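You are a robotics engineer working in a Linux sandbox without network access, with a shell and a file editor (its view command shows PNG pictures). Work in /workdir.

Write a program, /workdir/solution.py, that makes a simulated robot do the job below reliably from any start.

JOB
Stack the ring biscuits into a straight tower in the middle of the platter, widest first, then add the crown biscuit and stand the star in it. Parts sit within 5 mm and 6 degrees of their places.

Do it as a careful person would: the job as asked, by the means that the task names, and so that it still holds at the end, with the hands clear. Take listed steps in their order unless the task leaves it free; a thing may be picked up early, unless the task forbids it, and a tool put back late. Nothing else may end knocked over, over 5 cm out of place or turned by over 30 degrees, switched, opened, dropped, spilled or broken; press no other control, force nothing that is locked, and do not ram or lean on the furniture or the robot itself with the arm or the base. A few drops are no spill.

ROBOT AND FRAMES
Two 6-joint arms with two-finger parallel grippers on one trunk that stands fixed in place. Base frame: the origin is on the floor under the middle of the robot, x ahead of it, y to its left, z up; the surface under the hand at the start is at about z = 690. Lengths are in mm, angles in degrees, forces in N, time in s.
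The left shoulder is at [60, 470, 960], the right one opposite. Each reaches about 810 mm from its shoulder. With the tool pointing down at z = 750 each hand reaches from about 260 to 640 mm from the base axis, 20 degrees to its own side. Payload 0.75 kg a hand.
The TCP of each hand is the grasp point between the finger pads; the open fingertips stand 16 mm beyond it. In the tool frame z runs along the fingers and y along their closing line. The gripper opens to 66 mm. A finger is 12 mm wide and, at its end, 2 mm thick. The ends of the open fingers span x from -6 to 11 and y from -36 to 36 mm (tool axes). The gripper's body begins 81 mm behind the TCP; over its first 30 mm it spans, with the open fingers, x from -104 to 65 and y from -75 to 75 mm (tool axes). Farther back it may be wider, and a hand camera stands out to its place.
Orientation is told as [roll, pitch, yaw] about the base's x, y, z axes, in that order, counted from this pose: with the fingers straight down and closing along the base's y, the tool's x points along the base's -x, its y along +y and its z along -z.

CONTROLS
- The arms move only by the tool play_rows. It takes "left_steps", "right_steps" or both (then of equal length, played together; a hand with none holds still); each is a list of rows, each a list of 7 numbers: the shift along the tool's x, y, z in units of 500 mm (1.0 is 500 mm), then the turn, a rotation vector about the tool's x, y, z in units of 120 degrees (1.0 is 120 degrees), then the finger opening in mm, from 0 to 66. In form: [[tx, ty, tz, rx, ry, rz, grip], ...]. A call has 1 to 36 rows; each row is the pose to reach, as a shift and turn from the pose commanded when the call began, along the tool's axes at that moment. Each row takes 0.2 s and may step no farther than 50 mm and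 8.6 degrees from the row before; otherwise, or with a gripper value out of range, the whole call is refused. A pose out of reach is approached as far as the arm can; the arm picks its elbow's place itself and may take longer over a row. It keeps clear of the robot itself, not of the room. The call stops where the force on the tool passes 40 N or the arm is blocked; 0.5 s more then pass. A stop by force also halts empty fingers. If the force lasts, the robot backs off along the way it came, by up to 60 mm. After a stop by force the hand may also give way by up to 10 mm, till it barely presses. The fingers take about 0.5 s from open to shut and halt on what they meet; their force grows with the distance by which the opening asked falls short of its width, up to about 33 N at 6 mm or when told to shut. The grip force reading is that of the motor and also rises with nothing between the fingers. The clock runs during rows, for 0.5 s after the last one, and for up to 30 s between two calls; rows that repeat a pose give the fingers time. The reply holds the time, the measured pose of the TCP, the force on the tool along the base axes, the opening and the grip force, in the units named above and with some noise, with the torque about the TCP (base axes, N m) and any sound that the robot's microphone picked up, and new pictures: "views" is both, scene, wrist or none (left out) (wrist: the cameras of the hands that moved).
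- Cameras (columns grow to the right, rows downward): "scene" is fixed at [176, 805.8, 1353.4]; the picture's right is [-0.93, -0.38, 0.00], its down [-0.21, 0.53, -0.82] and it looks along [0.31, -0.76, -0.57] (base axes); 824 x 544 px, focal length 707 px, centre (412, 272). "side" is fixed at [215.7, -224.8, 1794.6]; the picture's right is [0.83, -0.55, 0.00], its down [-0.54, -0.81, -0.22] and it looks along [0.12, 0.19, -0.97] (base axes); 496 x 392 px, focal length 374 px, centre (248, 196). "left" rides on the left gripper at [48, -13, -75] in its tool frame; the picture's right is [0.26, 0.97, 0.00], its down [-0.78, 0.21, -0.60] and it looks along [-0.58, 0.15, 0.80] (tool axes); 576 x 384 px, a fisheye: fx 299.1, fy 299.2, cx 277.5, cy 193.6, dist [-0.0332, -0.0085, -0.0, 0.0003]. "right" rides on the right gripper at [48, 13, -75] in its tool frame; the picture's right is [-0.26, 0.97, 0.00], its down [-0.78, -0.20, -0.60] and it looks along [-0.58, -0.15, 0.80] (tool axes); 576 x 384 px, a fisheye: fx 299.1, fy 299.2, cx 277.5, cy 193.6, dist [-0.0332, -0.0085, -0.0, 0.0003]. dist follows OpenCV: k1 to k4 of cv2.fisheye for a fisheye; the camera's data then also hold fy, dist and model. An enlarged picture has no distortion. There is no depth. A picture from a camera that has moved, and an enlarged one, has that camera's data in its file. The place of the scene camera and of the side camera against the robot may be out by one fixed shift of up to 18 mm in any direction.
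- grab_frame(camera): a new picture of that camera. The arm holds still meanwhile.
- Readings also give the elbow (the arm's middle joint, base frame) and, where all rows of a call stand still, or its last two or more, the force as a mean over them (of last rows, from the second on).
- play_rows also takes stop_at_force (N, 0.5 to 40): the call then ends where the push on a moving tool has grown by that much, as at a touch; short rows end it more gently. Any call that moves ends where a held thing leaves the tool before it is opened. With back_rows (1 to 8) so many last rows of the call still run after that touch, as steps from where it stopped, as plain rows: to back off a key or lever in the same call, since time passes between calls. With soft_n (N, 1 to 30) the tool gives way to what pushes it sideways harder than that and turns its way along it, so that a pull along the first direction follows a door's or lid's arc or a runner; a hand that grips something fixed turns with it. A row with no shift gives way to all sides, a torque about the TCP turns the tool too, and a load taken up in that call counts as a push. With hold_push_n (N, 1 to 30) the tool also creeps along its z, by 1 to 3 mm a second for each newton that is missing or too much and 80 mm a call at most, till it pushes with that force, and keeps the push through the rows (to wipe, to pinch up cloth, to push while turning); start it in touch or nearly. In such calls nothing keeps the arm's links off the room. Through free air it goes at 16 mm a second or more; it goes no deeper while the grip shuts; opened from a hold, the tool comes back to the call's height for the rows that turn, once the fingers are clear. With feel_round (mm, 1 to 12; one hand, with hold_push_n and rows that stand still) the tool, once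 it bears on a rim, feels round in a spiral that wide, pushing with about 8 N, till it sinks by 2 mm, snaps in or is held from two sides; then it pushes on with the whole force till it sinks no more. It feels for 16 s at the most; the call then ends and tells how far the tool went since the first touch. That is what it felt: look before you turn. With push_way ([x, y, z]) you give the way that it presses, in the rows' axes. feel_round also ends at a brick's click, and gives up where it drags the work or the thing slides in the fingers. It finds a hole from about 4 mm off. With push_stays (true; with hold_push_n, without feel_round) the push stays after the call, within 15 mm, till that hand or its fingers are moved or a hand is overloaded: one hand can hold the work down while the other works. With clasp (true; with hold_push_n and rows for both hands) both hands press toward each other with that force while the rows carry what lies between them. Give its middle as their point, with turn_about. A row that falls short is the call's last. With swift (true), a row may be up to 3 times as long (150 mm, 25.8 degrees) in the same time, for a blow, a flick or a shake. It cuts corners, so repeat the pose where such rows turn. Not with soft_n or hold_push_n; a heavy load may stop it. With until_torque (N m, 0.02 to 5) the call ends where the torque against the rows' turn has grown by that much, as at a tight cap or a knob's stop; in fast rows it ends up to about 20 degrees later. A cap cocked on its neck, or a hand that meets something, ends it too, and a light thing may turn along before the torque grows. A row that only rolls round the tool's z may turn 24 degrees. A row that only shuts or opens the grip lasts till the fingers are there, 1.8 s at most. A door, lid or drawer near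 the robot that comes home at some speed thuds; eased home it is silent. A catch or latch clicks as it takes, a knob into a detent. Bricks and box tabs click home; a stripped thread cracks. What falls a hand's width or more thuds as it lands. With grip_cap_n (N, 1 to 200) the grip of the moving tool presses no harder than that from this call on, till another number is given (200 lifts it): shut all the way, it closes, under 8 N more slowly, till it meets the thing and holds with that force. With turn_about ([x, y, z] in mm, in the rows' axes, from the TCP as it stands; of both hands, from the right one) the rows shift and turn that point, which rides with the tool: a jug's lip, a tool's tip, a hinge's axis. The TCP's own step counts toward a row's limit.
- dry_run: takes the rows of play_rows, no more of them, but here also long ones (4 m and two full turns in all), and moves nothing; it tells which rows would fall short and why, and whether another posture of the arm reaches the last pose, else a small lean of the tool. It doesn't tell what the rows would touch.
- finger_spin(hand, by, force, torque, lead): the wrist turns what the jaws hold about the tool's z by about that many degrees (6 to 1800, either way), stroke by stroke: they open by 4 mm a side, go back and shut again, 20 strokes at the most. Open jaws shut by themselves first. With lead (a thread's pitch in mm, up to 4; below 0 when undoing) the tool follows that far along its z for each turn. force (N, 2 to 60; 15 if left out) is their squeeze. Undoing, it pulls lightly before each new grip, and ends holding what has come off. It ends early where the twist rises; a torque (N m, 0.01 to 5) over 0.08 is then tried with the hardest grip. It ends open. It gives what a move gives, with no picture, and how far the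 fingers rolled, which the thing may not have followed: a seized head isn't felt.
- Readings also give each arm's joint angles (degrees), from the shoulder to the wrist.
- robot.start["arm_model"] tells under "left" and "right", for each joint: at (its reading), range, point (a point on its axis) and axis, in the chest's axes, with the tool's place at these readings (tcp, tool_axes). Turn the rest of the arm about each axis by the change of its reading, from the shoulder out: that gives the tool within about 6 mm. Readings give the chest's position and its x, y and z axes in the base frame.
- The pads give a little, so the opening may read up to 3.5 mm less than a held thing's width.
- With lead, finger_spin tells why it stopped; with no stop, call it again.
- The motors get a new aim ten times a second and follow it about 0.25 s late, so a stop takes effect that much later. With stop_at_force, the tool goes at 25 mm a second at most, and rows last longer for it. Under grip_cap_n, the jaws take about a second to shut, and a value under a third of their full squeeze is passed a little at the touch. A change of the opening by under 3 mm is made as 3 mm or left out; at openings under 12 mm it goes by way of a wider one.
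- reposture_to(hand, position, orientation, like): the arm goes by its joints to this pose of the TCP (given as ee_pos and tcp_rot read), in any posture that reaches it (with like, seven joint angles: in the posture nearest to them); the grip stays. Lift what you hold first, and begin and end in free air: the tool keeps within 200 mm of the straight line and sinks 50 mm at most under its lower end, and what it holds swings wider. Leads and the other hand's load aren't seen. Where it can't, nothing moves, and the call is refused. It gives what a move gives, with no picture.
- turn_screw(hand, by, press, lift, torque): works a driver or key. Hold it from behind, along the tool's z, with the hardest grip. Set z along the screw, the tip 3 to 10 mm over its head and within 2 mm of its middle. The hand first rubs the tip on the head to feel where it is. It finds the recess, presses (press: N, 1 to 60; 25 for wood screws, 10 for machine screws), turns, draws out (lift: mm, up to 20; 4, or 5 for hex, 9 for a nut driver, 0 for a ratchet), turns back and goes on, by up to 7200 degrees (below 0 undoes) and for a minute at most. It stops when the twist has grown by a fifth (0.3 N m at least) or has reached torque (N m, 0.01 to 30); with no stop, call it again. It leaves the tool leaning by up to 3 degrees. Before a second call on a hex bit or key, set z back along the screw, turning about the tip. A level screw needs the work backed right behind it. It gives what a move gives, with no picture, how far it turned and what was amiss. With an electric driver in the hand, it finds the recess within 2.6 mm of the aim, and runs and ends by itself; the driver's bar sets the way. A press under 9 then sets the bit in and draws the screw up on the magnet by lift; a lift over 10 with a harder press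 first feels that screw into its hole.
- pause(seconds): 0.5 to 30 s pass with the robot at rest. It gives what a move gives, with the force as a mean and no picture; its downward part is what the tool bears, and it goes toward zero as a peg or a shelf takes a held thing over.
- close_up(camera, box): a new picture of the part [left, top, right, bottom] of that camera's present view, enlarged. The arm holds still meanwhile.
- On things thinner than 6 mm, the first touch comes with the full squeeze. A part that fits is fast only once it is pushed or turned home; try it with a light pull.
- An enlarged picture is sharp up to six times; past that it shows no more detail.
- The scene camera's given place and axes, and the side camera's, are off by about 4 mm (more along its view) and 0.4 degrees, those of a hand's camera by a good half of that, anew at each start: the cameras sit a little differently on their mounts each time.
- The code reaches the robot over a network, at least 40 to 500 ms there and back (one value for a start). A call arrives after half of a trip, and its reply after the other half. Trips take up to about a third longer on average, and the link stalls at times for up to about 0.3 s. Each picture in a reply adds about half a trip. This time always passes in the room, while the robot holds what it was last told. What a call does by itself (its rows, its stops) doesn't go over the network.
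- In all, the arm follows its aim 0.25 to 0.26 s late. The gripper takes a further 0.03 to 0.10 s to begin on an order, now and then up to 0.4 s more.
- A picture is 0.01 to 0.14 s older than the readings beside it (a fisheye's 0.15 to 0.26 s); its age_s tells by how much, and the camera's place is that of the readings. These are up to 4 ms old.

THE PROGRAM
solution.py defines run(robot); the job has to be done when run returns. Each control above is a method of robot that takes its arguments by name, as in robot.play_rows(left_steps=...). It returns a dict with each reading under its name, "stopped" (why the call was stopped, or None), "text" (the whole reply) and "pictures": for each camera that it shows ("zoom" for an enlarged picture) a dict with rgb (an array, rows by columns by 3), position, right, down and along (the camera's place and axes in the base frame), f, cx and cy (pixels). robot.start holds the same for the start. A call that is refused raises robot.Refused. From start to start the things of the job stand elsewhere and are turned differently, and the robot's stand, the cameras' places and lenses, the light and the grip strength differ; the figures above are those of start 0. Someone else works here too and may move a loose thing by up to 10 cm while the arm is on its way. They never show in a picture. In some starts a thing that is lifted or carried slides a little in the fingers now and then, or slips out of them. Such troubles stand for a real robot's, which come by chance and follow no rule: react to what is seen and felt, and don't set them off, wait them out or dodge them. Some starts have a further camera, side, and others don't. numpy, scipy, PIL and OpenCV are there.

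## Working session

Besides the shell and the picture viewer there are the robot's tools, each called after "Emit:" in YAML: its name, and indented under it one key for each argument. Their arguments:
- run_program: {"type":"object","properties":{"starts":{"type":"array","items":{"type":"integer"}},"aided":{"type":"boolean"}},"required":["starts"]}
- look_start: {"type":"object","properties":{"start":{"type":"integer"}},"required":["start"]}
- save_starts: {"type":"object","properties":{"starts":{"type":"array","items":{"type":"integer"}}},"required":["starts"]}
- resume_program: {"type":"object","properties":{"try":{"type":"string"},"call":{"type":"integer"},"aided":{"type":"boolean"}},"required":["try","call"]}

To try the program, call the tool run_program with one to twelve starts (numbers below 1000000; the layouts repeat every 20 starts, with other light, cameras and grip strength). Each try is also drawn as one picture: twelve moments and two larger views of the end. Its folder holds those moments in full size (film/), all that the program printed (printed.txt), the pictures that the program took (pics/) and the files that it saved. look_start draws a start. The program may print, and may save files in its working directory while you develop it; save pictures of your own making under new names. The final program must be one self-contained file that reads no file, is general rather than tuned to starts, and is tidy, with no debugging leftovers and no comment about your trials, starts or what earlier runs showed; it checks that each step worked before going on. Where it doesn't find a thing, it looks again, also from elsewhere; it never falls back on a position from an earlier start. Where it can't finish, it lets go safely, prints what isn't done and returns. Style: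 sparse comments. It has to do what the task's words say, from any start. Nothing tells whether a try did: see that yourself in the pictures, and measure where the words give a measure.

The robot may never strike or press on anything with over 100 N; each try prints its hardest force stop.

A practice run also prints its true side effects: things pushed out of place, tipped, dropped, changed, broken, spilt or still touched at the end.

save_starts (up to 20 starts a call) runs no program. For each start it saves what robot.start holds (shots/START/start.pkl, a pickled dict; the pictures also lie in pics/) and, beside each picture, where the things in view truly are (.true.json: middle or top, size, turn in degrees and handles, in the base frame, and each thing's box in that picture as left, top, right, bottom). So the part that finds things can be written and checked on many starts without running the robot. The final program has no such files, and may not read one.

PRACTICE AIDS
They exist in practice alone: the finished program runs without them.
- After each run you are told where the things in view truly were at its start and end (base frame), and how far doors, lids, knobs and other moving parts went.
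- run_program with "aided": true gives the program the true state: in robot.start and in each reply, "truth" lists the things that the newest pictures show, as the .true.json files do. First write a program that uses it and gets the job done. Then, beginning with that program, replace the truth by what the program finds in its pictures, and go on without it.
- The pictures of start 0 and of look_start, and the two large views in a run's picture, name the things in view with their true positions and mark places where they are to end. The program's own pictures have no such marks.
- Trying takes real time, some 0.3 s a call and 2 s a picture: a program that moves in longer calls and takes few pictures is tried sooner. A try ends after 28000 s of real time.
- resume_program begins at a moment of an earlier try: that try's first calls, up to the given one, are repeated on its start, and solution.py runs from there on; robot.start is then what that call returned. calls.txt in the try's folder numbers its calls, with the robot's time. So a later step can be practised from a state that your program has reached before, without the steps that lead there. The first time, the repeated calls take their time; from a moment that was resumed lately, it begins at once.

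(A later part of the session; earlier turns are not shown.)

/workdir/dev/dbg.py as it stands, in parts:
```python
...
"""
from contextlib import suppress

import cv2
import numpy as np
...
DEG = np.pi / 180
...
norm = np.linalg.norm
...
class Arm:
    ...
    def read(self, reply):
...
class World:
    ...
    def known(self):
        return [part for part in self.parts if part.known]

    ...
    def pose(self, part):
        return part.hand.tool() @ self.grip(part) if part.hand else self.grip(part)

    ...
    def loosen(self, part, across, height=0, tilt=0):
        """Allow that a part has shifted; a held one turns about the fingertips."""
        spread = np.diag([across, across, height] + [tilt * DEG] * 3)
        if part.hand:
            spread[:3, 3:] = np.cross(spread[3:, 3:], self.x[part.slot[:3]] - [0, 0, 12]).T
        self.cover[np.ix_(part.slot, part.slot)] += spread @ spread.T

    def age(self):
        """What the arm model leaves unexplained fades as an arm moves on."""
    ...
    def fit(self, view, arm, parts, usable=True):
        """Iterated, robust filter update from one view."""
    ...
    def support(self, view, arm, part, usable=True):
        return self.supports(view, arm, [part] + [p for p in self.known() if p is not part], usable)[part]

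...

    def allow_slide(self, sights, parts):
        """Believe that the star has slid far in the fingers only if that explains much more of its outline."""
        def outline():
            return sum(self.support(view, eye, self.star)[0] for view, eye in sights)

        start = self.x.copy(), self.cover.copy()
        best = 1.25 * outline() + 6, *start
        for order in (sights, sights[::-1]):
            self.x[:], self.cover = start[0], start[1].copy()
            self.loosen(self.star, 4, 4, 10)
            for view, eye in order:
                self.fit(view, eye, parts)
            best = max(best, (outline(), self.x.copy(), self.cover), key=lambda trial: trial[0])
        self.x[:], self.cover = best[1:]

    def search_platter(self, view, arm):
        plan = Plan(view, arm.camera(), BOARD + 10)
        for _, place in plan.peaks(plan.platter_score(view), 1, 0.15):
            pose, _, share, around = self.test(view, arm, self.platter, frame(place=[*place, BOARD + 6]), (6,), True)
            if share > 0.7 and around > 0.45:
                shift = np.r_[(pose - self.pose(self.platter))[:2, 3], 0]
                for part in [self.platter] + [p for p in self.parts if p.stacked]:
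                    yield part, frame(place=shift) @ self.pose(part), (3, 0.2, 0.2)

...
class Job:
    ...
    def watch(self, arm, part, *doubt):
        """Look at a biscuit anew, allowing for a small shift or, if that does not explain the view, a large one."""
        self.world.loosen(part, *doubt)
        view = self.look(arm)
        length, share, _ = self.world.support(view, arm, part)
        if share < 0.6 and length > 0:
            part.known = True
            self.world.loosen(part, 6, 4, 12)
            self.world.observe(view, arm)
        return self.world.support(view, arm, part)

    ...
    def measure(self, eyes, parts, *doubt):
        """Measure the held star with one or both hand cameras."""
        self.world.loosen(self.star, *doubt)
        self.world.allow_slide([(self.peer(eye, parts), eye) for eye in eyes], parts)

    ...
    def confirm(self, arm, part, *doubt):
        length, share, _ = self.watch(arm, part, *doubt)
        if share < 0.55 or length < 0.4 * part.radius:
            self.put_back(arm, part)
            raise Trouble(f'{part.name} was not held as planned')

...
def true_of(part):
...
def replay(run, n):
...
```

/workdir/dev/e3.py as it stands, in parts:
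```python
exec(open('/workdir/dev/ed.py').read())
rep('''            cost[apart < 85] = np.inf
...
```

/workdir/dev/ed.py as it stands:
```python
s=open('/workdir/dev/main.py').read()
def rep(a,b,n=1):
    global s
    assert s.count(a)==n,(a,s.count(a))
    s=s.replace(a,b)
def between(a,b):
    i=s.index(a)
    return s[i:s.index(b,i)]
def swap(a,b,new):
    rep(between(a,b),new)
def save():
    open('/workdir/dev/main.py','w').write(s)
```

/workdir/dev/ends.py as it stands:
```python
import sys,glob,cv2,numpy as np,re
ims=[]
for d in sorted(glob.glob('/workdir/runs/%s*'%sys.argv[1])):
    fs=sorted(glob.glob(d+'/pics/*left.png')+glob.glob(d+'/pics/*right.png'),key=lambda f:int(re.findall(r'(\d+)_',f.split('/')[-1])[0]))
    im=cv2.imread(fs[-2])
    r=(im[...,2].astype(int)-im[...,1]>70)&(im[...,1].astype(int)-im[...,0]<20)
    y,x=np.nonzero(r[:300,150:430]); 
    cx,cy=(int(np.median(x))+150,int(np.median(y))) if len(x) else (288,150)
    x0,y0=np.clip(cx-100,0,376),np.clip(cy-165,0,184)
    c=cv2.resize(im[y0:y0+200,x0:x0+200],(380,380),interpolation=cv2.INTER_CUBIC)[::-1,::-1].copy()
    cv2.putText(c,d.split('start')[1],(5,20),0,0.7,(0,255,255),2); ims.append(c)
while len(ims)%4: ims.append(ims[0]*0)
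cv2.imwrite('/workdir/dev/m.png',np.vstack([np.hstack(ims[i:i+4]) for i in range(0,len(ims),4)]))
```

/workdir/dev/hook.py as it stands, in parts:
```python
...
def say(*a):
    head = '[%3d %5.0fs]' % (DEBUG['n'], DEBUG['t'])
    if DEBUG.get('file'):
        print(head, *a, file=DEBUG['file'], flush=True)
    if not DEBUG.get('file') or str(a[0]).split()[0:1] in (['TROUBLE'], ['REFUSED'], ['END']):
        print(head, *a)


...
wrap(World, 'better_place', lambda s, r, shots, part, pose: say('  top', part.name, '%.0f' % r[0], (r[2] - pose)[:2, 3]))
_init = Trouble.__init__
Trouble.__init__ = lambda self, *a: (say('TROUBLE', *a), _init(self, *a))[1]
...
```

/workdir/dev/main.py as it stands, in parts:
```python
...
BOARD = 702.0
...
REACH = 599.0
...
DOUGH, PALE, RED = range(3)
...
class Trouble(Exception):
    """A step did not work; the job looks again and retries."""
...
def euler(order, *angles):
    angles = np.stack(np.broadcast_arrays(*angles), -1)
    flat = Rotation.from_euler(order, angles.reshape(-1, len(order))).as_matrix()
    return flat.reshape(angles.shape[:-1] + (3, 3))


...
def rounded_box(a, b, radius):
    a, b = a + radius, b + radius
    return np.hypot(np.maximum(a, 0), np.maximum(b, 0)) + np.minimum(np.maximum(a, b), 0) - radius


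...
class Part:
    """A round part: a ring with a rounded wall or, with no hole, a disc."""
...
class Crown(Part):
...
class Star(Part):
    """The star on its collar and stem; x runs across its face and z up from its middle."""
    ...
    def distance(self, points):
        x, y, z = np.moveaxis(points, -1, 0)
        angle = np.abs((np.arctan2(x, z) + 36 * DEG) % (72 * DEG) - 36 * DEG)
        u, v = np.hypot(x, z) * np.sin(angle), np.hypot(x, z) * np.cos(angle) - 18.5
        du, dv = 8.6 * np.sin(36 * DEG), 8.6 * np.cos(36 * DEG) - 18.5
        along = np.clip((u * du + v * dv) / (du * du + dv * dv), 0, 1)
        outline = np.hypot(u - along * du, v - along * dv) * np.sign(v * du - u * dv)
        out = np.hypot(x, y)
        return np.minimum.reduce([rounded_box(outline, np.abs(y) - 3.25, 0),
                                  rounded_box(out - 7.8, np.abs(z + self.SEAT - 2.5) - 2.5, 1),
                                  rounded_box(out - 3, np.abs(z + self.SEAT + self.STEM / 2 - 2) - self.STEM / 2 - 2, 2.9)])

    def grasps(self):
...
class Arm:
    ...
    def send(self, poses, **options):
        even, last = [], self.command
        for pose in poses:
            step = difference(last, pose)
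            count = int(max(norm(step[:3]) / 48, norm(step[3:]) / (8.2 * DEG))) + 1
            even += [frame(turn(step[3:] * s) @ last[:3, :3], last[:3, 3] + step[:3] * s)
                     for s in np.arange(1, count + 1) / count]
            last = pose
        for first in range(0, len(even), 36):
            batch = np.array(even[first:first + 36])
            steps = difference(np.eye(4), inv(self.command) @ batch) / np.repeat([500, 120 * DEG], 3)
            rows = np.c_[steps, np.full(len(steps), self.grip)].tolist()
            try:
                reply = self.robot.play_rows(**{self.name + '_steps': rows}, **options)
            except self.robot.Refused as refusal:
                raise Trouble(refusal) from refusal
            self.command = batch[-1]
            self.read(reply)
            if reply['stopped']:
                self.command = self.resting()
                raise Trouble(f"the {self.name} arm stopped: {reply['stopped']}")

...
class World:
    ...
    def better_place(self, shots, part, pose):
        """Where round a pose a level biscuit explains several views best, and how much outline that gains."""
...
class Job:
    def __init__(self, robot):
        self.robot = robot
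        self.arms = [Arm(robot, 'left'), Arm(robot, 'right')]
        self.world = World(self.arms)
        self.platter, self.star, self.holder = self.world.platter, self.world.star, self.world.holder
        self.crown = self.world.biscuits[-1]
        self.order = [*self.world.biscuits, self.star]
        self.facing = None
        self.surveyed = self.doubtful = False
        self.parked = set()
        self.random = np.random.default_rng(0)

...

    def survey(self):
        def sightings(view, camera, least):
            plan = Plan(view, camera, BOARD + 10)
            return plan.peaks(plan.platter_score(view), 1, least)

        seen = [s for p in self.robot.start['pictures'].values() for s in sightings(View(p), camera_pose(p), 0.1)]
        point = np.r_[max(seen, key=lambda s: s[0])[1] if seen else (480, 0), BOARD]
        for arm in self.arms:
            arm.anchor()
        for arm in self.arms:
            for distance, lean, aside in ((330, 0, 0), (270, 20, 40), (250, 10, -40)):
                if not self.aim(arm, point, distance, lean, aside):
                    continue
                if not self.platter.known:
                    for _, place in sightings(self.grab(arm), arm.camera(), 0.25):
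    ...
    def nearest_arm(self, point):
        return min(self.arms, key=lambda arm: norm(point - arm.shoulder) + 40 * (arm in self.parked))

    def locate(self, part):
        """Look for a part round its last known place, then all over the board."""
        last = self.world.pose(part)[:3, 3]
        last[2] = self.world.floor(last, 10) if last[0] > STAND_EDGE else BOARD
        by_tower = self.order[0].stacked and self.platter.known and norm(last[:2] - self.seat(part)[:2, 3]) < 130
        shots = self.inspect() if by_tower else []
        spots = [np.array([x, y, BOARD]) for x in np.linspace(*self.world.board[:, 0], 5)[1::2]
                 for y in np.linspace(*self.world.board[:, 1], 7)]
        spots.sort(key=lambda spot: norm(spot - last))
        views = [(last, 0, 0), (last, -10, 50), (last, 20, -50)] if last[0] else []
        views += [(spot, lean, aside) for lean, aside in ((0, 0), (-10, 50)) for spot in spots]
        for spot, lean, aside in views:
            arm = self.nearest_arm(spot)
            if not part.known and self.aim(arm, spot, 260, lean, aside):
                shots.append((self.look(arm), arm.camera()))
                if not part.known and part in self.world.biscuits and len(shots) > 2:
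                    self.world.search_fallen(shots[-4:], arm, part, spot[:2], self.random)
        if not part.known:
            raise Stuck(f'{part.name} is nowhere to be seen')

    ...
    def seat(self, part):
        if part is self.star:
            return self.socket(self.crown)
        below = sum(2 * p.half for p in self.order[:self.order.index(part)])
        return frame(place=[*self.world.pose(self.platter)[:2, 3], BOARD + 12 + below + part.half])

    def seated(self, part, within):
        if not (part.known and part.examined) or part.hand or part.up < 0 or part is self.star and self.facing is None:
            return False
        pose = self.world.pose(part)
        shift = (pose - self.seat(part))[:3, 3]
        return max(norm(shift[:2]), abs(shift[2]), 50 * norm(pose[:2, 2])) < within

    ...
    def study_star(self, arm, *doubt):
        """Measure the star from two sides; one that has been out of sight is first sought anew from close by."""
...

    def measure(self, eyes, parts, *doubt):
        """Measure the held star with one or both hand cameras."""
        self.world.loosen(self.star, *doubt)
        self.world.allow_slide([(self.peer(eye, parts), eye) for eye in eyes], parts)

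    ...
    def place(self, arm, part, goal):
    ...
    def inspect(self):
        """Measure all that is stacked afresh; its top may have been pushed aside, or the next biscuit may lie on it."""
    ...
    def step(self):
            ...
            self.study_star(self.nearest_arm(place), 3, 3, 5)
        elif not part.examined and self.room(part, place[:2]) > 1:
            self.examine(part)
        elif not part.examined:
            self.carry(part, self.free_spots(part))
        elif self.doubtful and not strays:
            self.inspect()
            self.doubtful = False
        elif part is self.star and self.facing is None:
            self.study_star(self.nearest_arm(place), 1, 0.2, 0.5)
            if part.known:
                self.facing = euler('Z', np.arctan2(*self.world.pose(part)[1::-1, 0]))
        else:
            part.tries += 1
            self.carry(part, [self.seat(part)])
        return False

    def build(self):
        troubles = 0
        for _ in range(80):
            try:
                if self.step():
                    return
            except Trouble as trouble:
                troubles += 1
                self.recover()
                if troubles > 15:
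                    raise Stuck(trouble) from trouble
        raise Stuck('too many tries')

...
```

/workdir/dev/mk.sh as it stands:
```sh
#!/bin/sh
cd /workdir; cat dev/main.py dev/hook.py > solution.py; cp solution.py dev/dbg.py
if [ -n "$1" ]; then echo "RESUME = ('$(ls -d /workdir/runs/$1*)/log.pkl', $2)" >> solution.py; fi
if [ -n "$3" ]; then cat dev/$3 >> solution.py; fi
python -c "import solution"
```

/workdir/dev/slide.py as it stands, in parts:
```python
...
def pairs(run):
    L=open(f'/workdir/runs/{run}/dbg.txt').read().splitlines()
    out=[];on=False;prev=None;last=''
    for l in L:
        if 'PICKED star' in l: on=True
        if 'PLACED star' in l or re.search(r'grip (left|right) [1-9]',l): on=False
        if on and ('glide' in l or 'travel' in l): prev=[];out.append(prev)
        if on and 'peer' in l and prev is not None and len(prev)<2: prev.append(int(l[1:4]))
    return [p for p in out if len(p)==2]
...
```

View /workdir/dev/m.png

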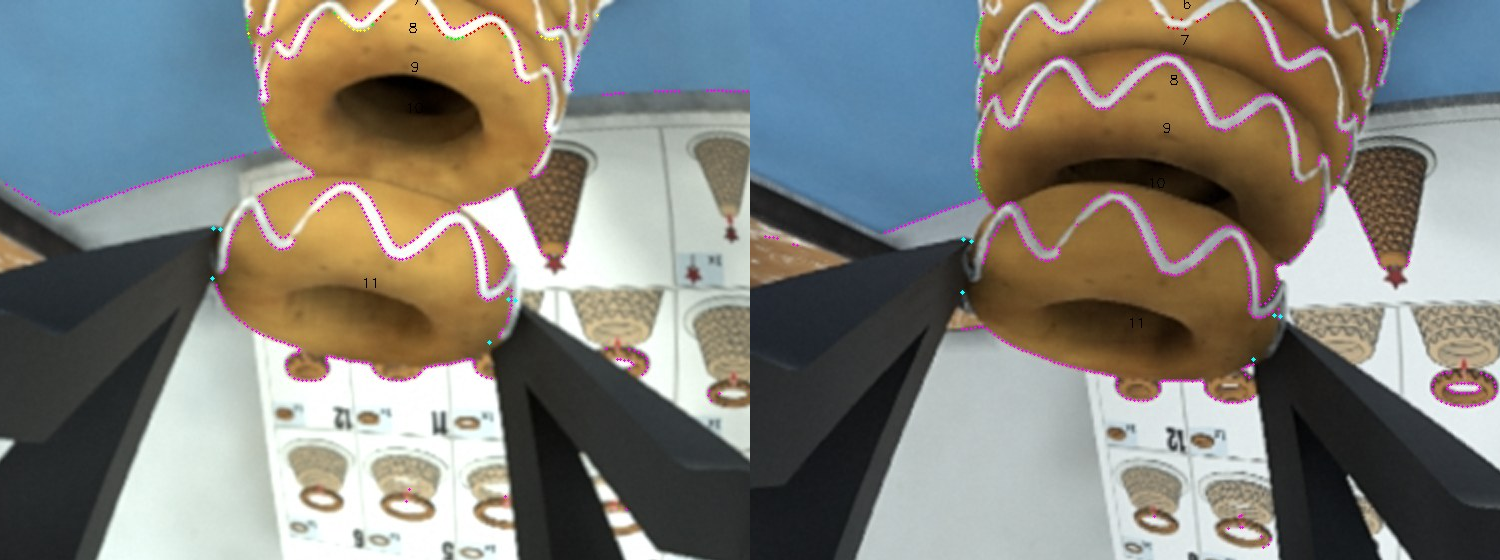

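```bash
cd /workdir; python - <<'EOF'
exec(open('/workdir/dev/ed.py').read())
swap('''    def allow_slide(self, sights, parts):
''', '''    def search_platter(self, view, arm):
''', '''    def allow_slide(self, part, sights, parts):
        """Believe that a part has slid far in the fingers only if that explains much more of its outline."""
        def outline():
            return sum(self.support(view, eye, part)[0] for view, eye in sights)

        start = self.x.copy(), self.cover
        best = 1.25 * outline() + 6, *start
        for order in permutations(sights):
            self.x[:], self.cover = start[0], start[1].copy()
            self.loosen(part, 5, 4, 11)
            for view, eye in order:
                self.fit(view, eye, parts)
            best = max(best, (outline(), self.x.copy(), self.cover), key=lambda trial: trial[0])
        self.x[:], self.cover = best[1:]

''')
rep("from contextlib import suppress\n", "from contextlib import suppress\nfrom itertools import permutations\n")
rep("self.world.allow_slide([(self.peer", "self.world.allow_slide(self.star, [(self.peer")
rep('''        if share < 0.6 and length > 0:
            part.known = True
''', '''        if part.hand:
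            self.world.allow_slide(part, [(view, arm)], self.world.known())
        elif share < 0.6 and length > 0:
            part.known = True
''')
rep("if share < 0.55 or length < 0.4 * part.radius:", "if share < 0.45 or length < 0.4 * part.radius:")
save()
EOF
sh dev/mk.sh; cat > dev/slide2.py <<'EOF'
from dbg import *
import sys,glob,re,pickle,functools
from multiprocessing import Pool
def one(run):
    L=open(f'/workdir/runs/{run}/dbg.txt').read().splitlines()
    ns=[int(l[1:4]) for l in L if ' watch ' in l]
    log=pickle.load(open(f'/workdir/runs/{run}/log.pkl','rb'))
    _l=pickle.load; pickle.load=lambda f:log
    out=[];c=0
    for n in sorted(set(ns)):
        if not any(a['load'] for a in log['snaps'][n][1]['arms']): continue
        job,arm,view=replay(run,n); W=job.world; p=arm.load
        if not p: continue
        c+=1
        W.age();W.fit(view,arm,W.known())
        s0,P0=W.support(view,arm,p),W.pose(p)
        W.allow_slide(p,[(view,arm)],W.known())
        s1,P1=W.support(view,arm,p),W.pose(p)
        t=true_of(p)
        if norm(P1-P0)>0 or s1[1]<0.6:
            out.append('  %d %s %.0f/%.0f%% -> %.0f/%.0f%% d %s tilt %.0f->%.0f %s'%(n,p.name,s0[0],100*s0[1],s1[0],100*s1[1],(P1-P0)[:3,3],np.arccos(P0[2,2])/DEG,np.arccos(P1[2,2])/DEG,(t['tilt'],round(t['centre'][2]-P1[2,3],1)) if t else ''))
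    pickle.load=_l
    return '%s %d\n'%(run,c)+'\n'.join(out)
with Pool(4) as p:
    for r in p.map(one,sys.argv[1:]): print(r.rstrip())
EOF
cd dev; OMP_NUM_THREADS=1 python slide2.py $(cd ../runs; ls -d 042* 041* 037*)
```

```text
037_start22 21
  361 ring 11 45/55% -> 45/55% d [0. 0. 0.] tilt 0->0 (1, np.float64(0.4))
  363 ring 11 43/52% -> 43/52% d [0. 0. 0.] tilt 1->1 (4, np.float64(-1.2))
  372 ring 11 6/9% -> 56/77% d [-0.2 -1.1 -3.2] tilt 0->7 (5, np.float64(1.0))
041_start24 54
041_start26 55
041_start28 57
  541 ring 11 55/50% -> 55/50% d [0. 0. 0.] tilt 0->0 (1, np.float64(0.7))
  561 ring 11 58/52% -> 58/52% d [0. 0. 0.] tilt 0->0 (1, np.float64(0.8))
041_start31 57
041_start38 54
  75 ring 1 251/66% -> 331/92% d [-1.5 -0.8  4.6] tilt 4->6 (5, np.float64(0.7))
042_start120 37
042_start123 36
  251 ring 11 57/60% -> 57/60% d [0. 0. 0.] tilt 0->0
042_start125 36
042_start127 36
042_start128 38
  149 ring 6 23/20% -> 123/82% d [ 0.2 -0.  -5.4] tilt 1->4 
  248 ring 11 64/54% -> 64/54% d [0. 0. 0.] tilt 0->0 
  268 ring 11 64/56% -> 64/56% d [0. 0. 0.] tilt 0->0
042_start133 36
042_start135 40
042_start136 36
042_start137 39
042_start138 37
042_start139 37
042_start141 37
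```

```bash
cd /workdir; awk 'length > 120 {print FILENAME": "FNR": "$0}' dev/main.py; python -m pyflakes dev/main.py 2>&1 | head; python - <<'EOF'
import ast,re
src=open('/workdir/dev/main.py').read()
t=ast.parse(src)
names=[n.name for n in ast.walk(t) if isinstance(n,(ast.FunctionDef,ast.ClassDef))]+[x.id for n in ast.walk(t) if isinstance(n,ast.Assign) for tt in n.targets for x in ast.walk(tt) if isinstance(x,ast.Name)]+[x.attr for n in ast.walk(t) if isinstance(n,ast.Assign) for tt in n.targets for x in ast.walk(tt) if isinstance(x,ast.Attribute)]
print([n for n in set(names) if len(re.findall(r'\b%s\b'%n,src))<2])
for f in ast.walk(t):
    if isinstance(f,ast.FunctionDef):
        used={x.id for x in ast.walk(f) if isinstance(x,ast.Name) and isinstance(x.ctx,ast.Load)}
        st={x.id for x in ast.walk(f) if isinstance(x,ast.Name) and isinstance(x.ctx,ast.Store)}|{a.arg for a in f.args.args}
        u=st-used-{'_','self'}
        if u: print(f.name,u)
EOF
grep -n "#" dev/main.py
```

```text
dev/main.py: 355:                                   rounded_box(out - 3, np.abs(z + self.SEAT + self.STEM / 2 - 2) - self.STEM / 2 - 2, 2.9)])
dev/main.py: 550:         self.biscuits = [Part(f'ring {n + 1}', (DOUGH,), 52.05 - 4 * n, 66.95 - 4 * n, 12.93, 4.2, 4.2) for n in range(11)]
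dev/main.py: 712:             found[part] = 2 * pixel[good].sum(), (pixel[good].sum() + 1e-3) / (pixel[near].sum() + 1e-3), len(sectors) / 18
dev/main.py: 862:         ways += [(None, BOARD + height, axes) for height, axes in Star.RESTS] if self.holder.known else [(None, BOARD + 48, None)]
dev/main.py: 1515:             gain, part, pose = max((self.world.better_place(shots, p, self.seat(p)) for p in doubted), key=lambda b: b[0])
python3.13: No module named pyflakes
[]
923:    # Keeping clear
981:    # Looking
1108:    # Planning
1205:    # Handling
1484:    # The job
```

```bash
cd /workdir; python - <<'EOF'
exec(open('/workdir/dev/ed.py').read())
rep('''        out = np.hypot(x, y)
        return np.minimum.reduce([rounded_box(outline, np.abs(y) - 3.25, 0),
                                  rounded_box(out - 7.8, np.abs(z + self.SEAT - 2.5) - 2.5, 1),
                                  rounded_box(out - 3, np.abs(z + self.SEAT + self.STEM / 2 - 2) - self.STEM / 2 - 2, 2.9)])
''', '''        out, z = np.hypot(x, y), z + self.SEAT
        head = rounded_box(outline, np.abs(y) - 3.25, 0)
        collar = rounded_box(out - 7.8, np.abs(z - 2.5) - 2.5, 1)
        stem = rounded_box(out - 3, np.abs(z + self.STEM / 2 - 2) - self.STEM / 2 - 2, 2.9)
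        return np.minimum.reduce([head, collar, stem])
''')
rep('''        self.biscuits = [Part(f'ring {n + 1}', (DOUGH,), 52.05 - 4 * n, 66.95 - 4 * n, 12.93, 4.2, 4.2) for n in range(11)]
        self.biscuits.append(Crown())
''', '''        rings = [Part(f'ring {n + 1}', (DOUGH,), 52.05 - 4 * n, 66.95 - 4 * n, 12.93, 4.2, 4.2) for n in range(11)]
        self.biscuits = [*rings, Crown()]
''')
rep('''            found[part] = 2 * pixel[good].sum(), (pixel[good].sum() + 1e-3) / (pixel[near].sum() + 1e-3), len(sectors) / 18
''', '''            share = (pixel[good].sum() + 1e-3) / (pixel[near].sum() + 1e-3)
            found[part] = 2 * pixel[good].sum(), share, len(sectors) / 18
''')
rep('''        ways += [(None, BOARD + height, axes) for height, axes in Star.RESTS] if self.holder.known else [(None, BOARD + 48, None)]
''', '''        rests = Star.RESTS if self.holder.known else [(2 * self.holder.half + Star.SEAT, None)]
        ways += [(None, BOARD + height, axes) for height, axes in rests]
''')
rep('''            gain, part, pose = max((self.world.better_place(shots, p, self.seat(p)) for p in doubted), key=lambda b: b[0])
''', '''            places = [self.world.better_place(shots, part, self.seat(part)) for part in doubted]
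            gain, part, pose = max(places, key=lambda place: place[0])
''')
rep('''        by_tower = self.order[0].stacked and self.platter.known and norm(last[:2] - self.seat(part)[:2, 3]) < 130
        shots = self.inspect() if by_tower else []
''', '''        by_tower = self.order[0].stacked and norm(last[:2] - self.world.pose(self.platter)[:2, 3]) < 130
        shots = self.inspect() if by_tower and self.platter.known else []
''')
rep("if seen else (480, 0), BOARD]", "if seen else (0.8 * REACH, 0), BOARD]")
rep('''    def survey(self):
''', '''    def survey(self):
        """Calibrate both arms on the platter, then look over the whole board."""
''')
rep('''        self.facing = None
        self.surveyed = self.doubtful = False
''', '''        self.facing = euler('Z', 90 * DEG)
        self.surveyed = self.faced = self.doubtful = False
''')
rep("or part.hand or part.up < 0 or part is self.star and self.facing is None:", "or part.hand or part.up < 0:")
rep('''        elif part is self.star and self.facing is None:
            self.study_star(self.nearest_arm(place), 1, 0.2, 0.5)
            if part.known:
                self.facing = euler('Z', np.arctan2(*self.world.pose(part)[1::-1, 0]))
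''', '''        elif part is self.star and not self.faced:
            self.note_facing()
''')
rep('''    def measure(self, eyes, parts, *doubt):
''', '''    def note_facing(self):
        """The star is to face the way it does in its holder."""
        self.study_star(self.nearest_arm(self.world.pose(self.star)[:3, 3]), 1, 0.2, 0.5)
        pose, self.faced = self.world.pose(self.star), self.star.known
        if self.faced and pose[2, 2] > 0.95:
            self.facing = euler('Z', np.arctan2(pose[1, 0], pose[0, 0]))

    def measure(self, eyes, parts, *doubt):
''')
rep('''            except Trouble as trouble:
                troubles += 1
''', '''            except (Trouble, ValueError, self.robot.Refused) as trouble:
                troubles += 1
''')
rep('''            try:
                reply = self.robot.play_rows(**{self.name + '_steps': rows}, **options)
            except self.robot.Refused as refusal:
''', '''            try:
                reply = self.robot.play_rows(**{self.name + '_steps': rows}, **options)
            except self.robot.Refused as refusal:
''')
save()
s=open('/workdir/dev/hook.py').read()
s=s.replace("_init = Trouble.__init__","""_rec = Job.recover


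def recover(self):
    import sys
    if sys.exc_info()[0] not in (Trouble, None):
        say('TROUBLE (exception)', traceback.format_exc()[-700:])
    return _rec(self)


Job.recover = recover
_init = Trouble.__init__""")
open('/workdir/dev/hook.py','w').write(s)
EOF
awk 'length > 120' dev/main.py; cp dev/main.py dev/main_v12.py; cp dev/main.py solution.py; python -c "import solution"
```

```text
(no output)
```

Emit:
run_program:
  starts: [142,143,144,146,148,149,150,151,152,154]

```text
start 142: the program ran to its end; ended at 703 s after 381 calls; force stops 0; side effects: none; picture: runs/043_start142/film.png
truly, at the start (base frame, mm): ring biscuit middle [559.0, 130.0, 708.0], turned -90.0 degrees; ring biscuit middle [414.0, -260.0, 708.0], turned -50.0 degrees; ring biscuit middle [574.0, -250.0, 708.0], turned -10.0 degrees; ring biscuit middle [383.0, 355.0, 708.0], turned -38.0 degrees; ring biscuit middle [569.0, -395.0, 708.0], turned 70.0 degrees; ring biscuit middle [641.0, 354.0, 705.0], turned 81.0 degrees; ring biscuit middle [409.0, 135.0, 708.0], turned 150.0 degrees; ring biscuit middle [354.0, -95.0, 708.0], turned -170.0 degrees; ring biscuit middle [359.0, 20.0, 708.0], turned -130.0 degrees; ring biscuit middle [349.0, -370.0, 708.0], turned -90.0 degrees; ring biscuit middle [324.0, 210.0, 708.0], turned -50.0 degrees; crown biscuit middle [324.0, -185.0, 711.0], turned -90.0 degrees; sugar star middle [429.0, -430.0, 737.0], turned -90.0 degrees; long blue board middle [459.0, -60.0, 712.0], turned -90.0 degrees; cake platter middle [509.0, -60.0, 708.0], turned -90.0 degrees
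truly, at the end (base frame, mm): ring biscuit middle [508.0, -60.0, 720.0], turned -59.0 degrees; ring biscuit middle [510.0, -61.0, 733.0], turned 10.0 degrees; ring biscuit middle [509.0, -60.0, 746.0], turned 20.0 degrees; ring biscuit middle [509.0, -60.0, 759.0], turned 172.0 degrees; ring biscuit middle [509.0, -60.0, 772.0], turned 90.0 degrees; ring biscuit middle [510.0, -62.0, 785.0], turned 107.0 degrees; ring biscuit middle [510.0, -61.0, 798.0], turned -121.0 degrees; ring biscuit middle [508.0, -61.0, 811.0], turned 152.0 degrees; ring biscuit middle [510.0, -60.0, 824.0], turned -130.0 degrees; ring biscuit middle [510.0, -60.0, 837.0], turned 18.0 degrees; ring biscuit middle [510.0, -63.0, 850.0], turned -165.0 degrees; crown biscuit middle [509.0, -61.0, 865.0], turned -140.0 degrees; sugar star middle [509.0, -61.0, 878.0], turned -91.0 degrees; cooling rack middle [570.0, 700.0, 699.0], turned -92.0 degrees; floured tray middle [559.0, -708.0, 707.0], turned -89.0 degrees

start 143: the program ran to its end; ended at 759 s after 369 calls; force stops 0; side effects: none; picture: runs/043_start143/film.png
truly, at the start (base frame, mm): ring biscuit middle [609.0, 180.0, 708.0], turned -90.0 degrees; ring biscuit middle [464.0, -210.0, 708.0], turned -50.0 degrees; ring biscuit middle [624.0, -200.0, 708.0], turned -10.0 degrees; ring biscuit middle [504.0, 341.0, 708.0], turned -27.0 degrees; ring biscuit middle [619.0, -345.0, 708.0], turned 70.0 degrees; ring biscuit middle [655.0, 371.0, 708.0], turned 25.0 degrees; ring biscuit middle [459.0, 185.0, 708.0], turned 150.0 degrees; ring biscuit middle [404.0, -45.0, 708.0], turned -170.0 degrees; ring biscuit middle [409.0, 70.0, 708.0], turned -130.0 degrees; ring biscuit middle [399.0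, -320.0, 708.0], turned -90.0 degrees; ring biscuit middle [374.0, 260.0, 708.0], turned -50.0 degrees; crown biscuit middle [374.0, -135.0, 711.0], turned -90.0 degrees; sugar star middle [479.0, -380.0, 737.0], turned -90.0 degrees; long blue board middle [509.0, -10.0, 712.0], turned -90.0 degrees; cake platter middle [559.0, -10.0, 708.0], turned -90.0 degrees; tower leaflet middle [812.0, 36.0, 823.0], turned -90.0 degrees
truly, at the end (base frame, mm): ring biscuit middle [557.0, -10.0, 720.0], turned -61.0 degrees; ring biscuit middle [559.0, -10.0, 733.0], turned -99.0 degrees; ring biscuit middle [559.0, -11.0, 746.0], turned 38.0 degrees; ring biscuit middle [559.0, -9.0, 759.0], turned -146.0 degrees; ring biscuit middle [559.0, -11.0, 772.0], turned 52.0 degrees; ring biscuit middle [560.0, -10.0, 785.0], turned -52.0 degrees; ring biscuit middle [559.0, -11.0, 798.0], turned -131.0 degrees; ring biscuit middle [559.0, -12.0, 811.0], turned -122.0 degrees; ring biscuit middle [558.0, -11.0, 824.0], turned -122.0 degrees; ring biscuit middle [558.0, -10.0, 837.0], turned 40.0 degrees; ring biscuit middle [560.0, -11.0, 850.0], turned -160.0 degrees; crown biscuit middle [559.0, -11.0, 865.0], turned -70.0 degrees; sugar star middle [559.0, -12.0, 878.0], turned 89.0 degrees; floured tray middle [612.0, -679.0, 707.0], turned -89.0 degrees

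start 144: the program ran to its end; ended at 658 s after 346 calls; force stops 0; side effects: none; picture: runs/043_start144/film.png
truly, at the start (base frame, mm): ring biscuit middle [459.0, 130.0, 708.0], turned -90.0 degrees; ring biscuit middle [314.0, -260.0, 708.0], turned -50.0 degrees; ring biscuit middle [474.0, -250.0, 708.0], turned -10.0 degrees; ring biscuit middle [387.0, 300.0, 708.0], turned -30.0 degrees; ring biscuit middle [469.0, -395.0, 708.0], turned 70.0 degrees; ring biscuit middle [544.0, 315.0, 708.0], turned 160.0 degrees; ring biscuit middle [309.0, 135.0, 708.0], turned 150.0 degrees; ring biscuit middle [254.0, -95.0, 708.0], turned -170.0 degrees; ring biscuit middle [259.0, 20.0, 708.0], turned -130.0 degrees; ring biscuit middle [249.0, -370.0, 708.0], turned -90.0 degrees; ring biscuit middle [224.0, 210.0, 708.0], turned -50.0 degrees; crown biscuit middle [224.0, -185.0, 711.0], turned -90.0 degrees; sugar star middle [329.0, -430.0, 737.0], turned -90.0 degrees; cake platter middle [409.0, -60.0, 708.0], turned -90.0 degrees; long blue board middle [359.0, -60.0, 712.0], turned -90.0 degrees; tower leaflet middle [671.0, -59.0, 823.0], turned -91.0 degrees
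truly, at the end (base frame, mm): ring biscuit middle [408.0, -61.0, 720.0], turned -71.0 degrees; ring biscuit middle [410.0, -61.0, 733.0], turned -9.0 degrees; ring biscuit middle [410.0, -59.0, 746.0], turned 1.0 degrees; ring biscuit middle [408.0, -59.0, 759.0], turned -140.0 degrees; ring biscuit middle [409.0, -61.0, 772.0], turned 110.0 degrees; ring biscuit middle [409.0, -60.0, 785.0], turned 82.0 degrees; ring biscuit middle [409.0, -60.0, 798.0], turned 151.0 degrees; ring biscuit middle [409.0, -60.0, 811.0], turned 160.0 degrees; ring biscuit middle [408.0, -61.0, 824.0], turned -142.0 degrees; ring biscuit middle [408.0, -60.0, 837.0], turned -145.0 degrees; ring biscuit middle [409.0, -61.0, 850.0], turned 110.0 degrees; crown biscuit middle [409.0, -62.0, 865.0], turned 50.0 degrees; sugar star middle [409.0, -62.0, 878.0], turned -90.0 degrees; cooling rack middle [470.0, 700.0, 699.0], turned -92.0 degrees; floured tray middle [464.0, -713.0, 707.0], turned -93.0 degrees

start 146: the program ran to its end; ended at 650 s after 356 calls; force stops 0; side effects: none; picture: runs/043_start146/film.png
truly, at the start (base frame, mm): ring biscuit middle [509.0, 130.0, 708.0], turned -90.0 degrees; ring biscuit middle [364.0, -260.0, 708.0], turned -50.0 degrees; ring biscuit middle [524.0, -250.0, 708.0], turned -10.0 degrees; ring biscuit middle [374.0, 275.0, 708.0], turned 30.0 degrees; ring biscuit middle [519.0, -395.0, 708.0], turned 70.0 degrees; ring biscuit middle [592.0, 288.0, 708.0], turned -72.0 degrees; ring biscuit middle [359.0, 135.0, 708.0], turned 150.0 degrees; ring biscuit middle [304.0, -95.0, 708.0], turned -170.0 degrees; ring biscuit middle [309.0, 20.0, 708.0], turned -130.0 degrees; ring biscuit middle [299.0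, -370.0, 708.0], turned -90.0 degrees; ring biscuit middle [274.0, 210.0, 708.0], turned -50.0 degrees; crown biscuit middle [274.0, -185.0, 711.0], turned -90.0 degrees; sugar star middle [379.0, -430.0, 737.0], turned -90.0 degrees; long blue board middle [409.0, -60.0, 712.0], turned -90.0 degrees; cake platter middle [459.0, -60.0, 708.0], turned -90.0 degrees; tower leaflet middle [714.0, -33.0, 823.0], turned -89.0 degrees
truly, at the end (base frame, mm): ring biscuit middle [459.0, -60.0, 720.0], turned -50.0 degrees; ring biscuit middle [459.0, -61.0, 733.0], turned -10.0 degrees; ring biscuit middle [459.0, -61.0, 746.0], turned 8.0 degrees; ring biscuit middle [458.0, -59.0, 759.0], turned 99.0 degrees; ring biscuit middle [459.0, -60.0, 772.0], turned 109.0 degrees; ring biscuit middle [458.0, -59.0, 785.0], turned -63.0 degrees; ring biscuit middle [458.0, -60.0, 798.0], turned 99.0 degrees; ring biscuit middle [458.0, -60.0, 811.0], turned 152.0 degrees; ring biscuit middle [459.0, -61.0, 824.0], turned -137.0 degrees; ring biscuit middle [457.0, -60.0, 837.0], turned -140.0 degrees; ring biscuit middle [460.0, -60.0, 850.0], turned 58.0 degrees; crown biscuit middle [458.0, -62.0, 865.0], turned -160.0 degrees; sugar star middle [458.0, -62.0, 878.0], turned 90.0 degrees; cooling rack middle [520.0, 700.0, 699.0], turned -92.0 degrees; floured tray middle [506.0, -729.0, 707.0], turned -91.0 degrees

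start 148: the program ran to its end; ended at 646 s after 346 calls; force stops 0; side effects: none; picture: runs/043_start148/film.png
truly, at the start (base frame, mm): ring biscuit middle [609.0, 180.0, 708.0], turned -90.0 degrees; ring biscuit middle [464.0, -210.0, 708.0], turned -50.0 degrees; ring biscuit middle [624.0, -200.0, 708.0], turned -10.0 degrees; ring biscuit middle [474.0, 325.0, 708.0], turned 30.0 degrees; ring biscuit middle [619.0, -345.0, 708.0], turned 70.0 degrees; ring biscuit middle [664.0, 368.0, 708.0], turned -176.0 degrees; ring biscuit middle [459.0, 185.0, 708.0], turned 150.0 degrees; ring biscuit middle [404.0, -45.0, 708.0], turned -170.0 degrees; ring biscuit middle [409.0, 70.0, 708.0], turned -130.0 degrees; ring biscuit middle [399.0, -320.0, 708.0], turned -90.0 degrees; ring biscuit middle [374.0, 260.0, 708.0], turned -50.0 degrees; crown biscuit middle [374.0, -135.0, 711.0], turned -90.0 degrees; sugar star middle [479.0, -380.0, 737.0], turned -90.0 degrees; long blue board middle [509.0, -10.0, 712.0], turned -90.0 degrees; cake platter middle [559.0, -10.0, 708.0], turned -90.0 degrees
truly, at the end (base frame, mm): ring biscuit middle [558.0, -11.0, 720.0], turned -61.0 degrees; ring biscuit middle [560.0, -10.0, 733.0], turned -99.0 degrees; ring biscuit middle [558.0, -10.0, 746.0], turned 39.0 degrees; ring biscuit middle [559.0, -11.0, 759.0], turned 98.0 degrees; ring biscuit middle [559.0, -10.0, 772.0], turned 51.0 degrees; ring biscuit middle [561.0, -10.0, 785.0], turned 105.0 degrees; ring biscuit middle [559.0, -10.0, 798.0], turned -131.0 degrees; ring biscuit middle [559.0, -9.0, 811.0], turned -122.0 degrees; ring biscuit middle [559.0, -11.0, 824.0], turned -122.0 degrees; ring biscuit middle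 [560.0, -10.0, 837.0], turned 39.0 degrees; ring biscuit middle [561.0, -12.0, 850.0], turned -160.0 degrees; crown biscuit middle [562.0, -10.0, 865.0], turned 176.0 degrees; sugar star middle [562.0, -10.0, 878.0], turned 89.0 degrees; floured tray middle [604.0, -667.0, 707.0], turned -92.0 degrees

start 149: the program ran to its end; ended at 673 s after 366 calls; force stops 0; side effects: none; picture: runs/043_start149/film.png
truly, at the start (base frame, mm): ring biscuit middle [509.0, 130.0, 708.0], turned -90.0 degrees; ring biscuit middle [364.0, -260.0, 708.0], turned -50.0 degrees; ring biscuit middle [524.0, -250.0, 708.0], turned -10.0 degrees; ring biscuit middle [374.0, 275.0, 708.0], turned 30.0 degrees; ring biscuit middle [519.0, -395.0, 708.0], turned 70.0 degrees; ring biscuit middle [619.0, 271.0, 705.0], turned -102.0 degrees; ring biscuit middle [359.0, 135.0, 708.0], turned 150.0 degrees; ring biscuit middle [304.0, -95.0, 708.0], turned -170.0 degrees; ring biscuit middle [309.0, 20.0, 708.0], turned -130.0 degrees; ring biscuit middle [299.0, -370.0, 708.0], turned -90.0 degrees; ring biscuit middle [274.0, 210.0, 708.0], turned -50.0 degrees; crown biscuit middle [274.0, -185.0, 711.0], turned -90.0 degrees; sugar star middle [379.0, -430.0, 737.0], turned -90.0 degrees; cake platter middle [459.0, -60.0, 708.0], turned -90.0 degrees; long blue board middle [409.0, -60.0, 712.0], turned -90.0 degrees; tower leaflet middle [710.0, -60.0, 823.0], turned -90.0 degrees
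truly, at the end (base frame, mm): ring biscuit middle [457.0, -60.0, 720.0], turned -60.0 degrees; ring biscuit middle [459.0, -61.0, 733.0], turned -62.0 degrees; ring biscuit middle [459.0, -61.0, 746.0], turned 20.0 degrees; ring biscuit middle [459.0, -61.0, 759.0], turned -79.0 degrees; ring biscuit middle [459.0, -61.0, 772.0], turned 89.0 degrees; ring biscuit middle [458.0, -60.0, 785.0], turned -99.0 degrees; ring biscuit middle [458.0, -60.0, 798.0], turned 81.0 degrees; ring biscuit middle [458.0, -60.0, 811.0], turned 158.0 degrees; ring biscuit middle [459.0, -61.0, 824.0], turned -125.0 degrees; ring biscuit middle [458.0, -59.0, 837.0], turned 20.0 degrees; ring biscuit middle [460.0, -62.0, 850.0], turned 55.0 degrees; crown biscuit middle [459.0, -62.0, 865.0], turned -160.0 degrees; sugar star middle [459.0, -61.0, 878.0], turned -90.0 degrees; cooling rack middle [520.0, 700.0, 699.0], turned -92.0 degrees; floured tray middle [505.0, -721.0, 707.0], turned -91.0 degrees

start 150: the program ran to its end; ended at 723 s after 329 calls; force stops 0; side effects: none; picture: runs/043_start150/film.png
truly, at the start (base frame, mm): ring biscuit middle [509.0, 230.0, 708.0], turned -90.0 degrees; ring biscuit middle [364.0, -160.0, 708.0], turned -50.0 degrees; ring biscuit middle [524.0, -150.0, 708.0], turned -10.0 degrees; ring biscuit middle [374.0, 375.0, 708.0], turned 30.0 degrees; ring biscuit middle [519.0, -295.0, 708.0], turned 70.0 degrees; ring biscuit middle [575.0, 389.0, 708.0], turned 4.0 degrees; ring biscuit middle [359.0, 235.0, 708.0], turned 150.0 degrees; ring biscuit middle [304.0, 5.0, 708.0], turned -170.0 degrees; ring biscuit middle [309.0, 120.0, 708.0], turned -130.0 degrees; ring biscuit middle [299.0, -270.0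, 708.0], turned -90.0 degrees; ring biscuit middle [274.0, 310.0, 708.0], turned -50.0 degrees; crown biscuit middle [274.0, -85.0, 711.0], turned -90.0 degrees; sugar star middle [379.0, -330.0, 737.0], turned -90.0 degrees; cake platter middle [459.0, 40.0, 708.0], turned -90.0 degrees; long blue board middle [409.0, 40.0, 712.0], turned -90.0 degrees; tower leaflet middle [710.0, 40.0, 823.0], turned -90.0 degrees
truly, at the end (base frame, mm): ring biscuit middle [460.0, 40.0, 720.0], turned -99.0 degrees; ring biscuit middle [458.0, 40.0, 733.0], turned 29.0 degrees; ring biscuit middle [458.0, 39.0, 746.0], turned -19.0 degrees; ring biscuit middle [458.0, 40.0, 759.0], turned -81.0 degrees; ring biscuit middle [459.0, 40.0, 772.0], turned 149.0 degrees; ring biscuit middle [459.0, 41.0, 785.0], turned -44.0 degrees; ring biscuit middle [459.0, 40.0, 798.0], turned -160.0 degrees; ring biscuit middle [459.0, 39.0, 811.0], turned -152.0 degrees; ring biscuit middle [458.0, 40.0, 824.0], turned -148.0 degrees; ring biscuit middle [459.0, 41.0, 837.0], turned 59.0 degrees; ring biscuit middle [459.0, 41.0, 850.0], turned 23.0 degrees; crown biscuit middle [461.0, 40.0, 865.0], turned -29.0 degrees; sugar star middle [461.0, 39.0, 878.0], turned 89.0 degrees; floured tray middle [505.0, -631.0, 707.0], turned -92.0 degrees

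start 151: the program ran to its end; ended at 827 s after 417 calls; force stops 0; side effects: none; picture: runs/043_start151/film.png
truly, at the start (base frame, mm): ring biscuit middle [509.0, 280.0, 708.0], turned -90.0 degrees; ring biscuit middle [364.0, -110.0, 708.0], turned -50.0 degrees; ring biscuit middle [524.0, -100.0, 708.0], turned -10.0 degrees; ring biscuit middle [374.0, 425.0, 708.0], turned 30.0 degrees; ring biscuit middle [519.0, -245.0, 708.0], turned 70.0 degrees; ring biscuit middle [606.0, 438.0, 707.0], turned -177.0 degrees; ring biscuit middle [359.0, 285.0, 708.0], turned 150.0 degrees; ring biscuit middle [304.0, 55.0, 708.0], turned -170.0 degrees; ring biscuit middle [309.0, 170.0, 708.0], turned -130.0 degrees; ring biscuit middle [299.0, -220.0, 708.0], turned -90.0 degrees; ring biscuit middle [274.0, 360.0, 708.0], turned -50.0 degrees; crown biscuit middle [274.0, -35.0, 711.0], turned -90.0 degrees; sugar star middle [379.0, -280.0, 737.0], turned -90.0 degrees; cake platter middle [459.0, 90.0, 708.0], turned -90.0 degrees; long blue board middle [409.0, 90.0, 712.0], turned -90.0 degrees; tower leaflet middle [720.0, 99.0, 823.0], turned -89.0 degrees
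truly, at the end (base frame, mm): ring biscuit middle [459.0, 91.0, 720.0], turned -110.0 degrees; ring biscuit middle [459.0, 90.0, 733.0], turned -70.0 degrees; ring biscuit middle [459.0, 90.0, 746.0], turned 57.0 degrees; ring biscuit middle [461.0, 90.0, 759.0], turned 22.0 degrees; ring biscuit middle [458.0, 90.0, 772.0], turned 12.0 degrees; ring biscuit middle [459.0, 90.0, 785.0], turned 172.0 degrees; ring biscuit middle [459.0, 90.0, 798.0], turned 167.0 degrees; ring biscuit middle [459.0, 89.0, 811.0], turned -152.0 degrees; ring biscuit middle [459.0, 90.0, 824.0], turned -139.0 degrees; ring biscuit middle [458.0, 89.0, 837.0], turned 38.0 degrees; ring biscuit middle [460.0, 89.0, 850.0], turned -160.0 degrees; crown biscuit middle [460.0, 89.0, 865.0], turned -109.0 degrees; sugar star middle [460.0, 90.0, 878.0], turned 88.0 degrees; floured tray middle [514.0, -562.0, 707.0], turned -93.0 degrees

start 152: the program ran to its end; ended at 787 s after 450 calls; force stops 0; side effects: none; picture: runs/043_start152/film.png
truly, at the start (base frame, mm): ring biscuit middle [609.0, 280.0, 708.0], turned -90.0 degrees; ring biscuit middle [464.0, -110.0, 708.0], turned -50.0 degrees; ring biscuit middle [624.0, -100.0, 708.0], turned -10.0 degrees; ring biscuit middle [474.0, 425.0, 708.0], turned 30.0 degrees; ring biscuit middle [619.0, -245.0, 708.0], turned 70.0 degrees; ring biscuit middle [648.0, 499.0, 708.0], turned 112.0 degrees; ring biscuit middle [459.0, 285.0, 708.0], turned 150.0 degrees; ring biscuit middle [404.0, 55.0, 708.0], turned -170.0 degrees; ring biscuit middle [409.0, 170.0, 708.0], turned -130.0 degrees; ring biscuit middle [399.0, -220.0, 708.0], turned -90.0 degrees; ring biscuit middle [374.0, 360.0,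 708.0], turned -50.0 degrees; crown biscuit middle [374.0, -35.0, 711.0], turned -90.0 degrees; sugar star middle [479.0, -280.0, 737.0], turned -90.0 degrees; long blue board middle [509.0, 90.0, 712.0], turned -90.0 degrees; cake platter middle [559.0, 90.0, 708.0], turned -90.0 degrees
truly, at the end (base frame, mm): ring biscuit middle [560.0, 91.0, 720.0], turned -80.0 degrees; ring biscuit middle [560.0, 90.0, 733.0], turned 8.0 degrees; ring biscuit middle [558.0, 89.0, 746.0], turned 11.0 degrees; ring biscuit middle [560.0, 90.0, 759.0], turned -71.0 degrees; ring biscuit middle [560.0, 90.0, 772.0], turned 111.0 degrees; ring biscuit middle [558.0, 90.0, 785.0], turned 53.0 degrees; ring biscuit middle [559.0, 90.0, 798.0], turned 82.0 degrees; ring biscuit middle [558.0, 89.0, 811.0], turned -129.0 degrees; ring biscuit middle [560.0, 90.0, 824.0], turned 180.0 degrees; ring biscuit middle [558.0, 89.0, 837.0], turned -24.0 degrees; ring biscuit middle [558.0, 89.0, 850.0], turned -160.0 degrees; crown biscuit middle [560.0, 88.0, 865.0], turned -68.0 degrees; sugar star middle [559.0, 89.0, 878.0], turned -89.0 degrees; floured tray middle [608.0, -584.0, 707.0], turned -91.0 degrees

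start 154: the program ran to its end; ended at 644 s after 356 calls; force stops 0; side effects: none; picture: runs/043_start154/film.png
truly, at the start (base frame, mm): ring biscuit middle [509.0, 280.0, 708.0], turned -90.0 degrees; ring biscuit middle [364.0, -110.0, 708.0], turned -50.0 degrees; ring biscuit middle [524.0, -100.0, 708.0], turned -10.0 degrees; ring biscuit middle [374.0, 425.0, 708.0], turned 30.0 degrees; ring biscuit middle [519.0, -245.0, 708.0], turned 70.0 degrees; ring biscuit middle [557.0, 429.0, 708.0], turned 61.0 degrees; ring biscuit middle [359.0, 285.0, 708.0], turned 150.0 degrees; ring biscuit middle [304.0, 55.0, 708.0], turned -170.0 degrees; ring biscuit middle [309.0, 170.0, 708.0], turned -130.0 degrees; ring biscuit middle [299.0, -220.0, 708.0], turned -90.0 degrees; ring biscuit middle [274.0, 360.0, 708.0], turned -50.0 degrees; crown biscuit middle [274.0, -35.0, 711.0], turned -90.0 degrees; sugar star middle [379.0, -280.0, 737.0], turned -90.0 degrees; long blue board middle [409.0, 90.0, 712.0], turned -90.0 degrees; cake platter middle [459.0, 90.0, 708.0], turned -90.0 degrees; tower leaflet middle [715.0, 87.0, 823.0], turned -90.0 degrees
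truly, at the end (base frame, mm): ring biscuit middle [458.0, 91.0, 720.0], turned -108.0 degrees; ring biscuit middle [459.0, 90.0, 733.0], turned -62.0 degrees; ring biscuit middle [458.0, 88.0, 746.0], turned 48.0 degrees; ring biscuit middle [460.0, 89.0, 759.0], turned 20.0 degrees; ring biscuit middle [459.0, 90.0, 772.0], turned 21.0 degrees; ring biscuit middle [460.0, 89.0, 785.0], turned 14.0 degrees; ring biscuit middle [459.0, 89.0, 798.0], turned 122.0 degrees; ring biscuit middle [459.0, 89.0, 811.0], turned -160.0 degrees; ring biscuit middle [460.0, 89.0, 824.0], turned -139.0 degrees; ring biscuit middle [459.0, 89.0, 837.0], turned 37.0 degrees; ring biscuit middle [460.0, 90.0, 850.0], turned -170.0 degrees; crown biscuit middle [461.0, 89.0, 865.0], turned -110.0 degrees; sugar star middle [461.0, 90.0, 878.0], turned 88.0 degrees; floured tray middle [512.0, -567.0, 707.0], turned -86.0 degrees
```

```bash
cd /workdir; python dev/ends.py 043; ls runs/043_start142; head -5 runs/043_start142/calls.txt; for d in runs/043*; do echo $d $(grep -c " pause" $d/calls.txt) $(grep -ci "left the tool" $d/calls.txt) $(wc -c < $d/printed.txt); done
```

```text
calls.txt
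film
film.png
pics
printed.txt
solution.py
1 1.2 s reposture_to
2 2.0 s reposture_to
3 5.0 s play_rows
4 8.1 s play_rows
5 8.2 s grab_frame
runs/043_start142 0 0 0
runs/043_start143 0 0 0
runs/043_start144 1 0 0
runs/043_start146 1 0 0
runs/043_start148 0 0 0
runs/043_start149 0 0 0
runs/043_start150 0 0 0
runs/043_start151 1 0 0
runs/043_start152 2 0 0
runs/043_start154 1 0 0
```

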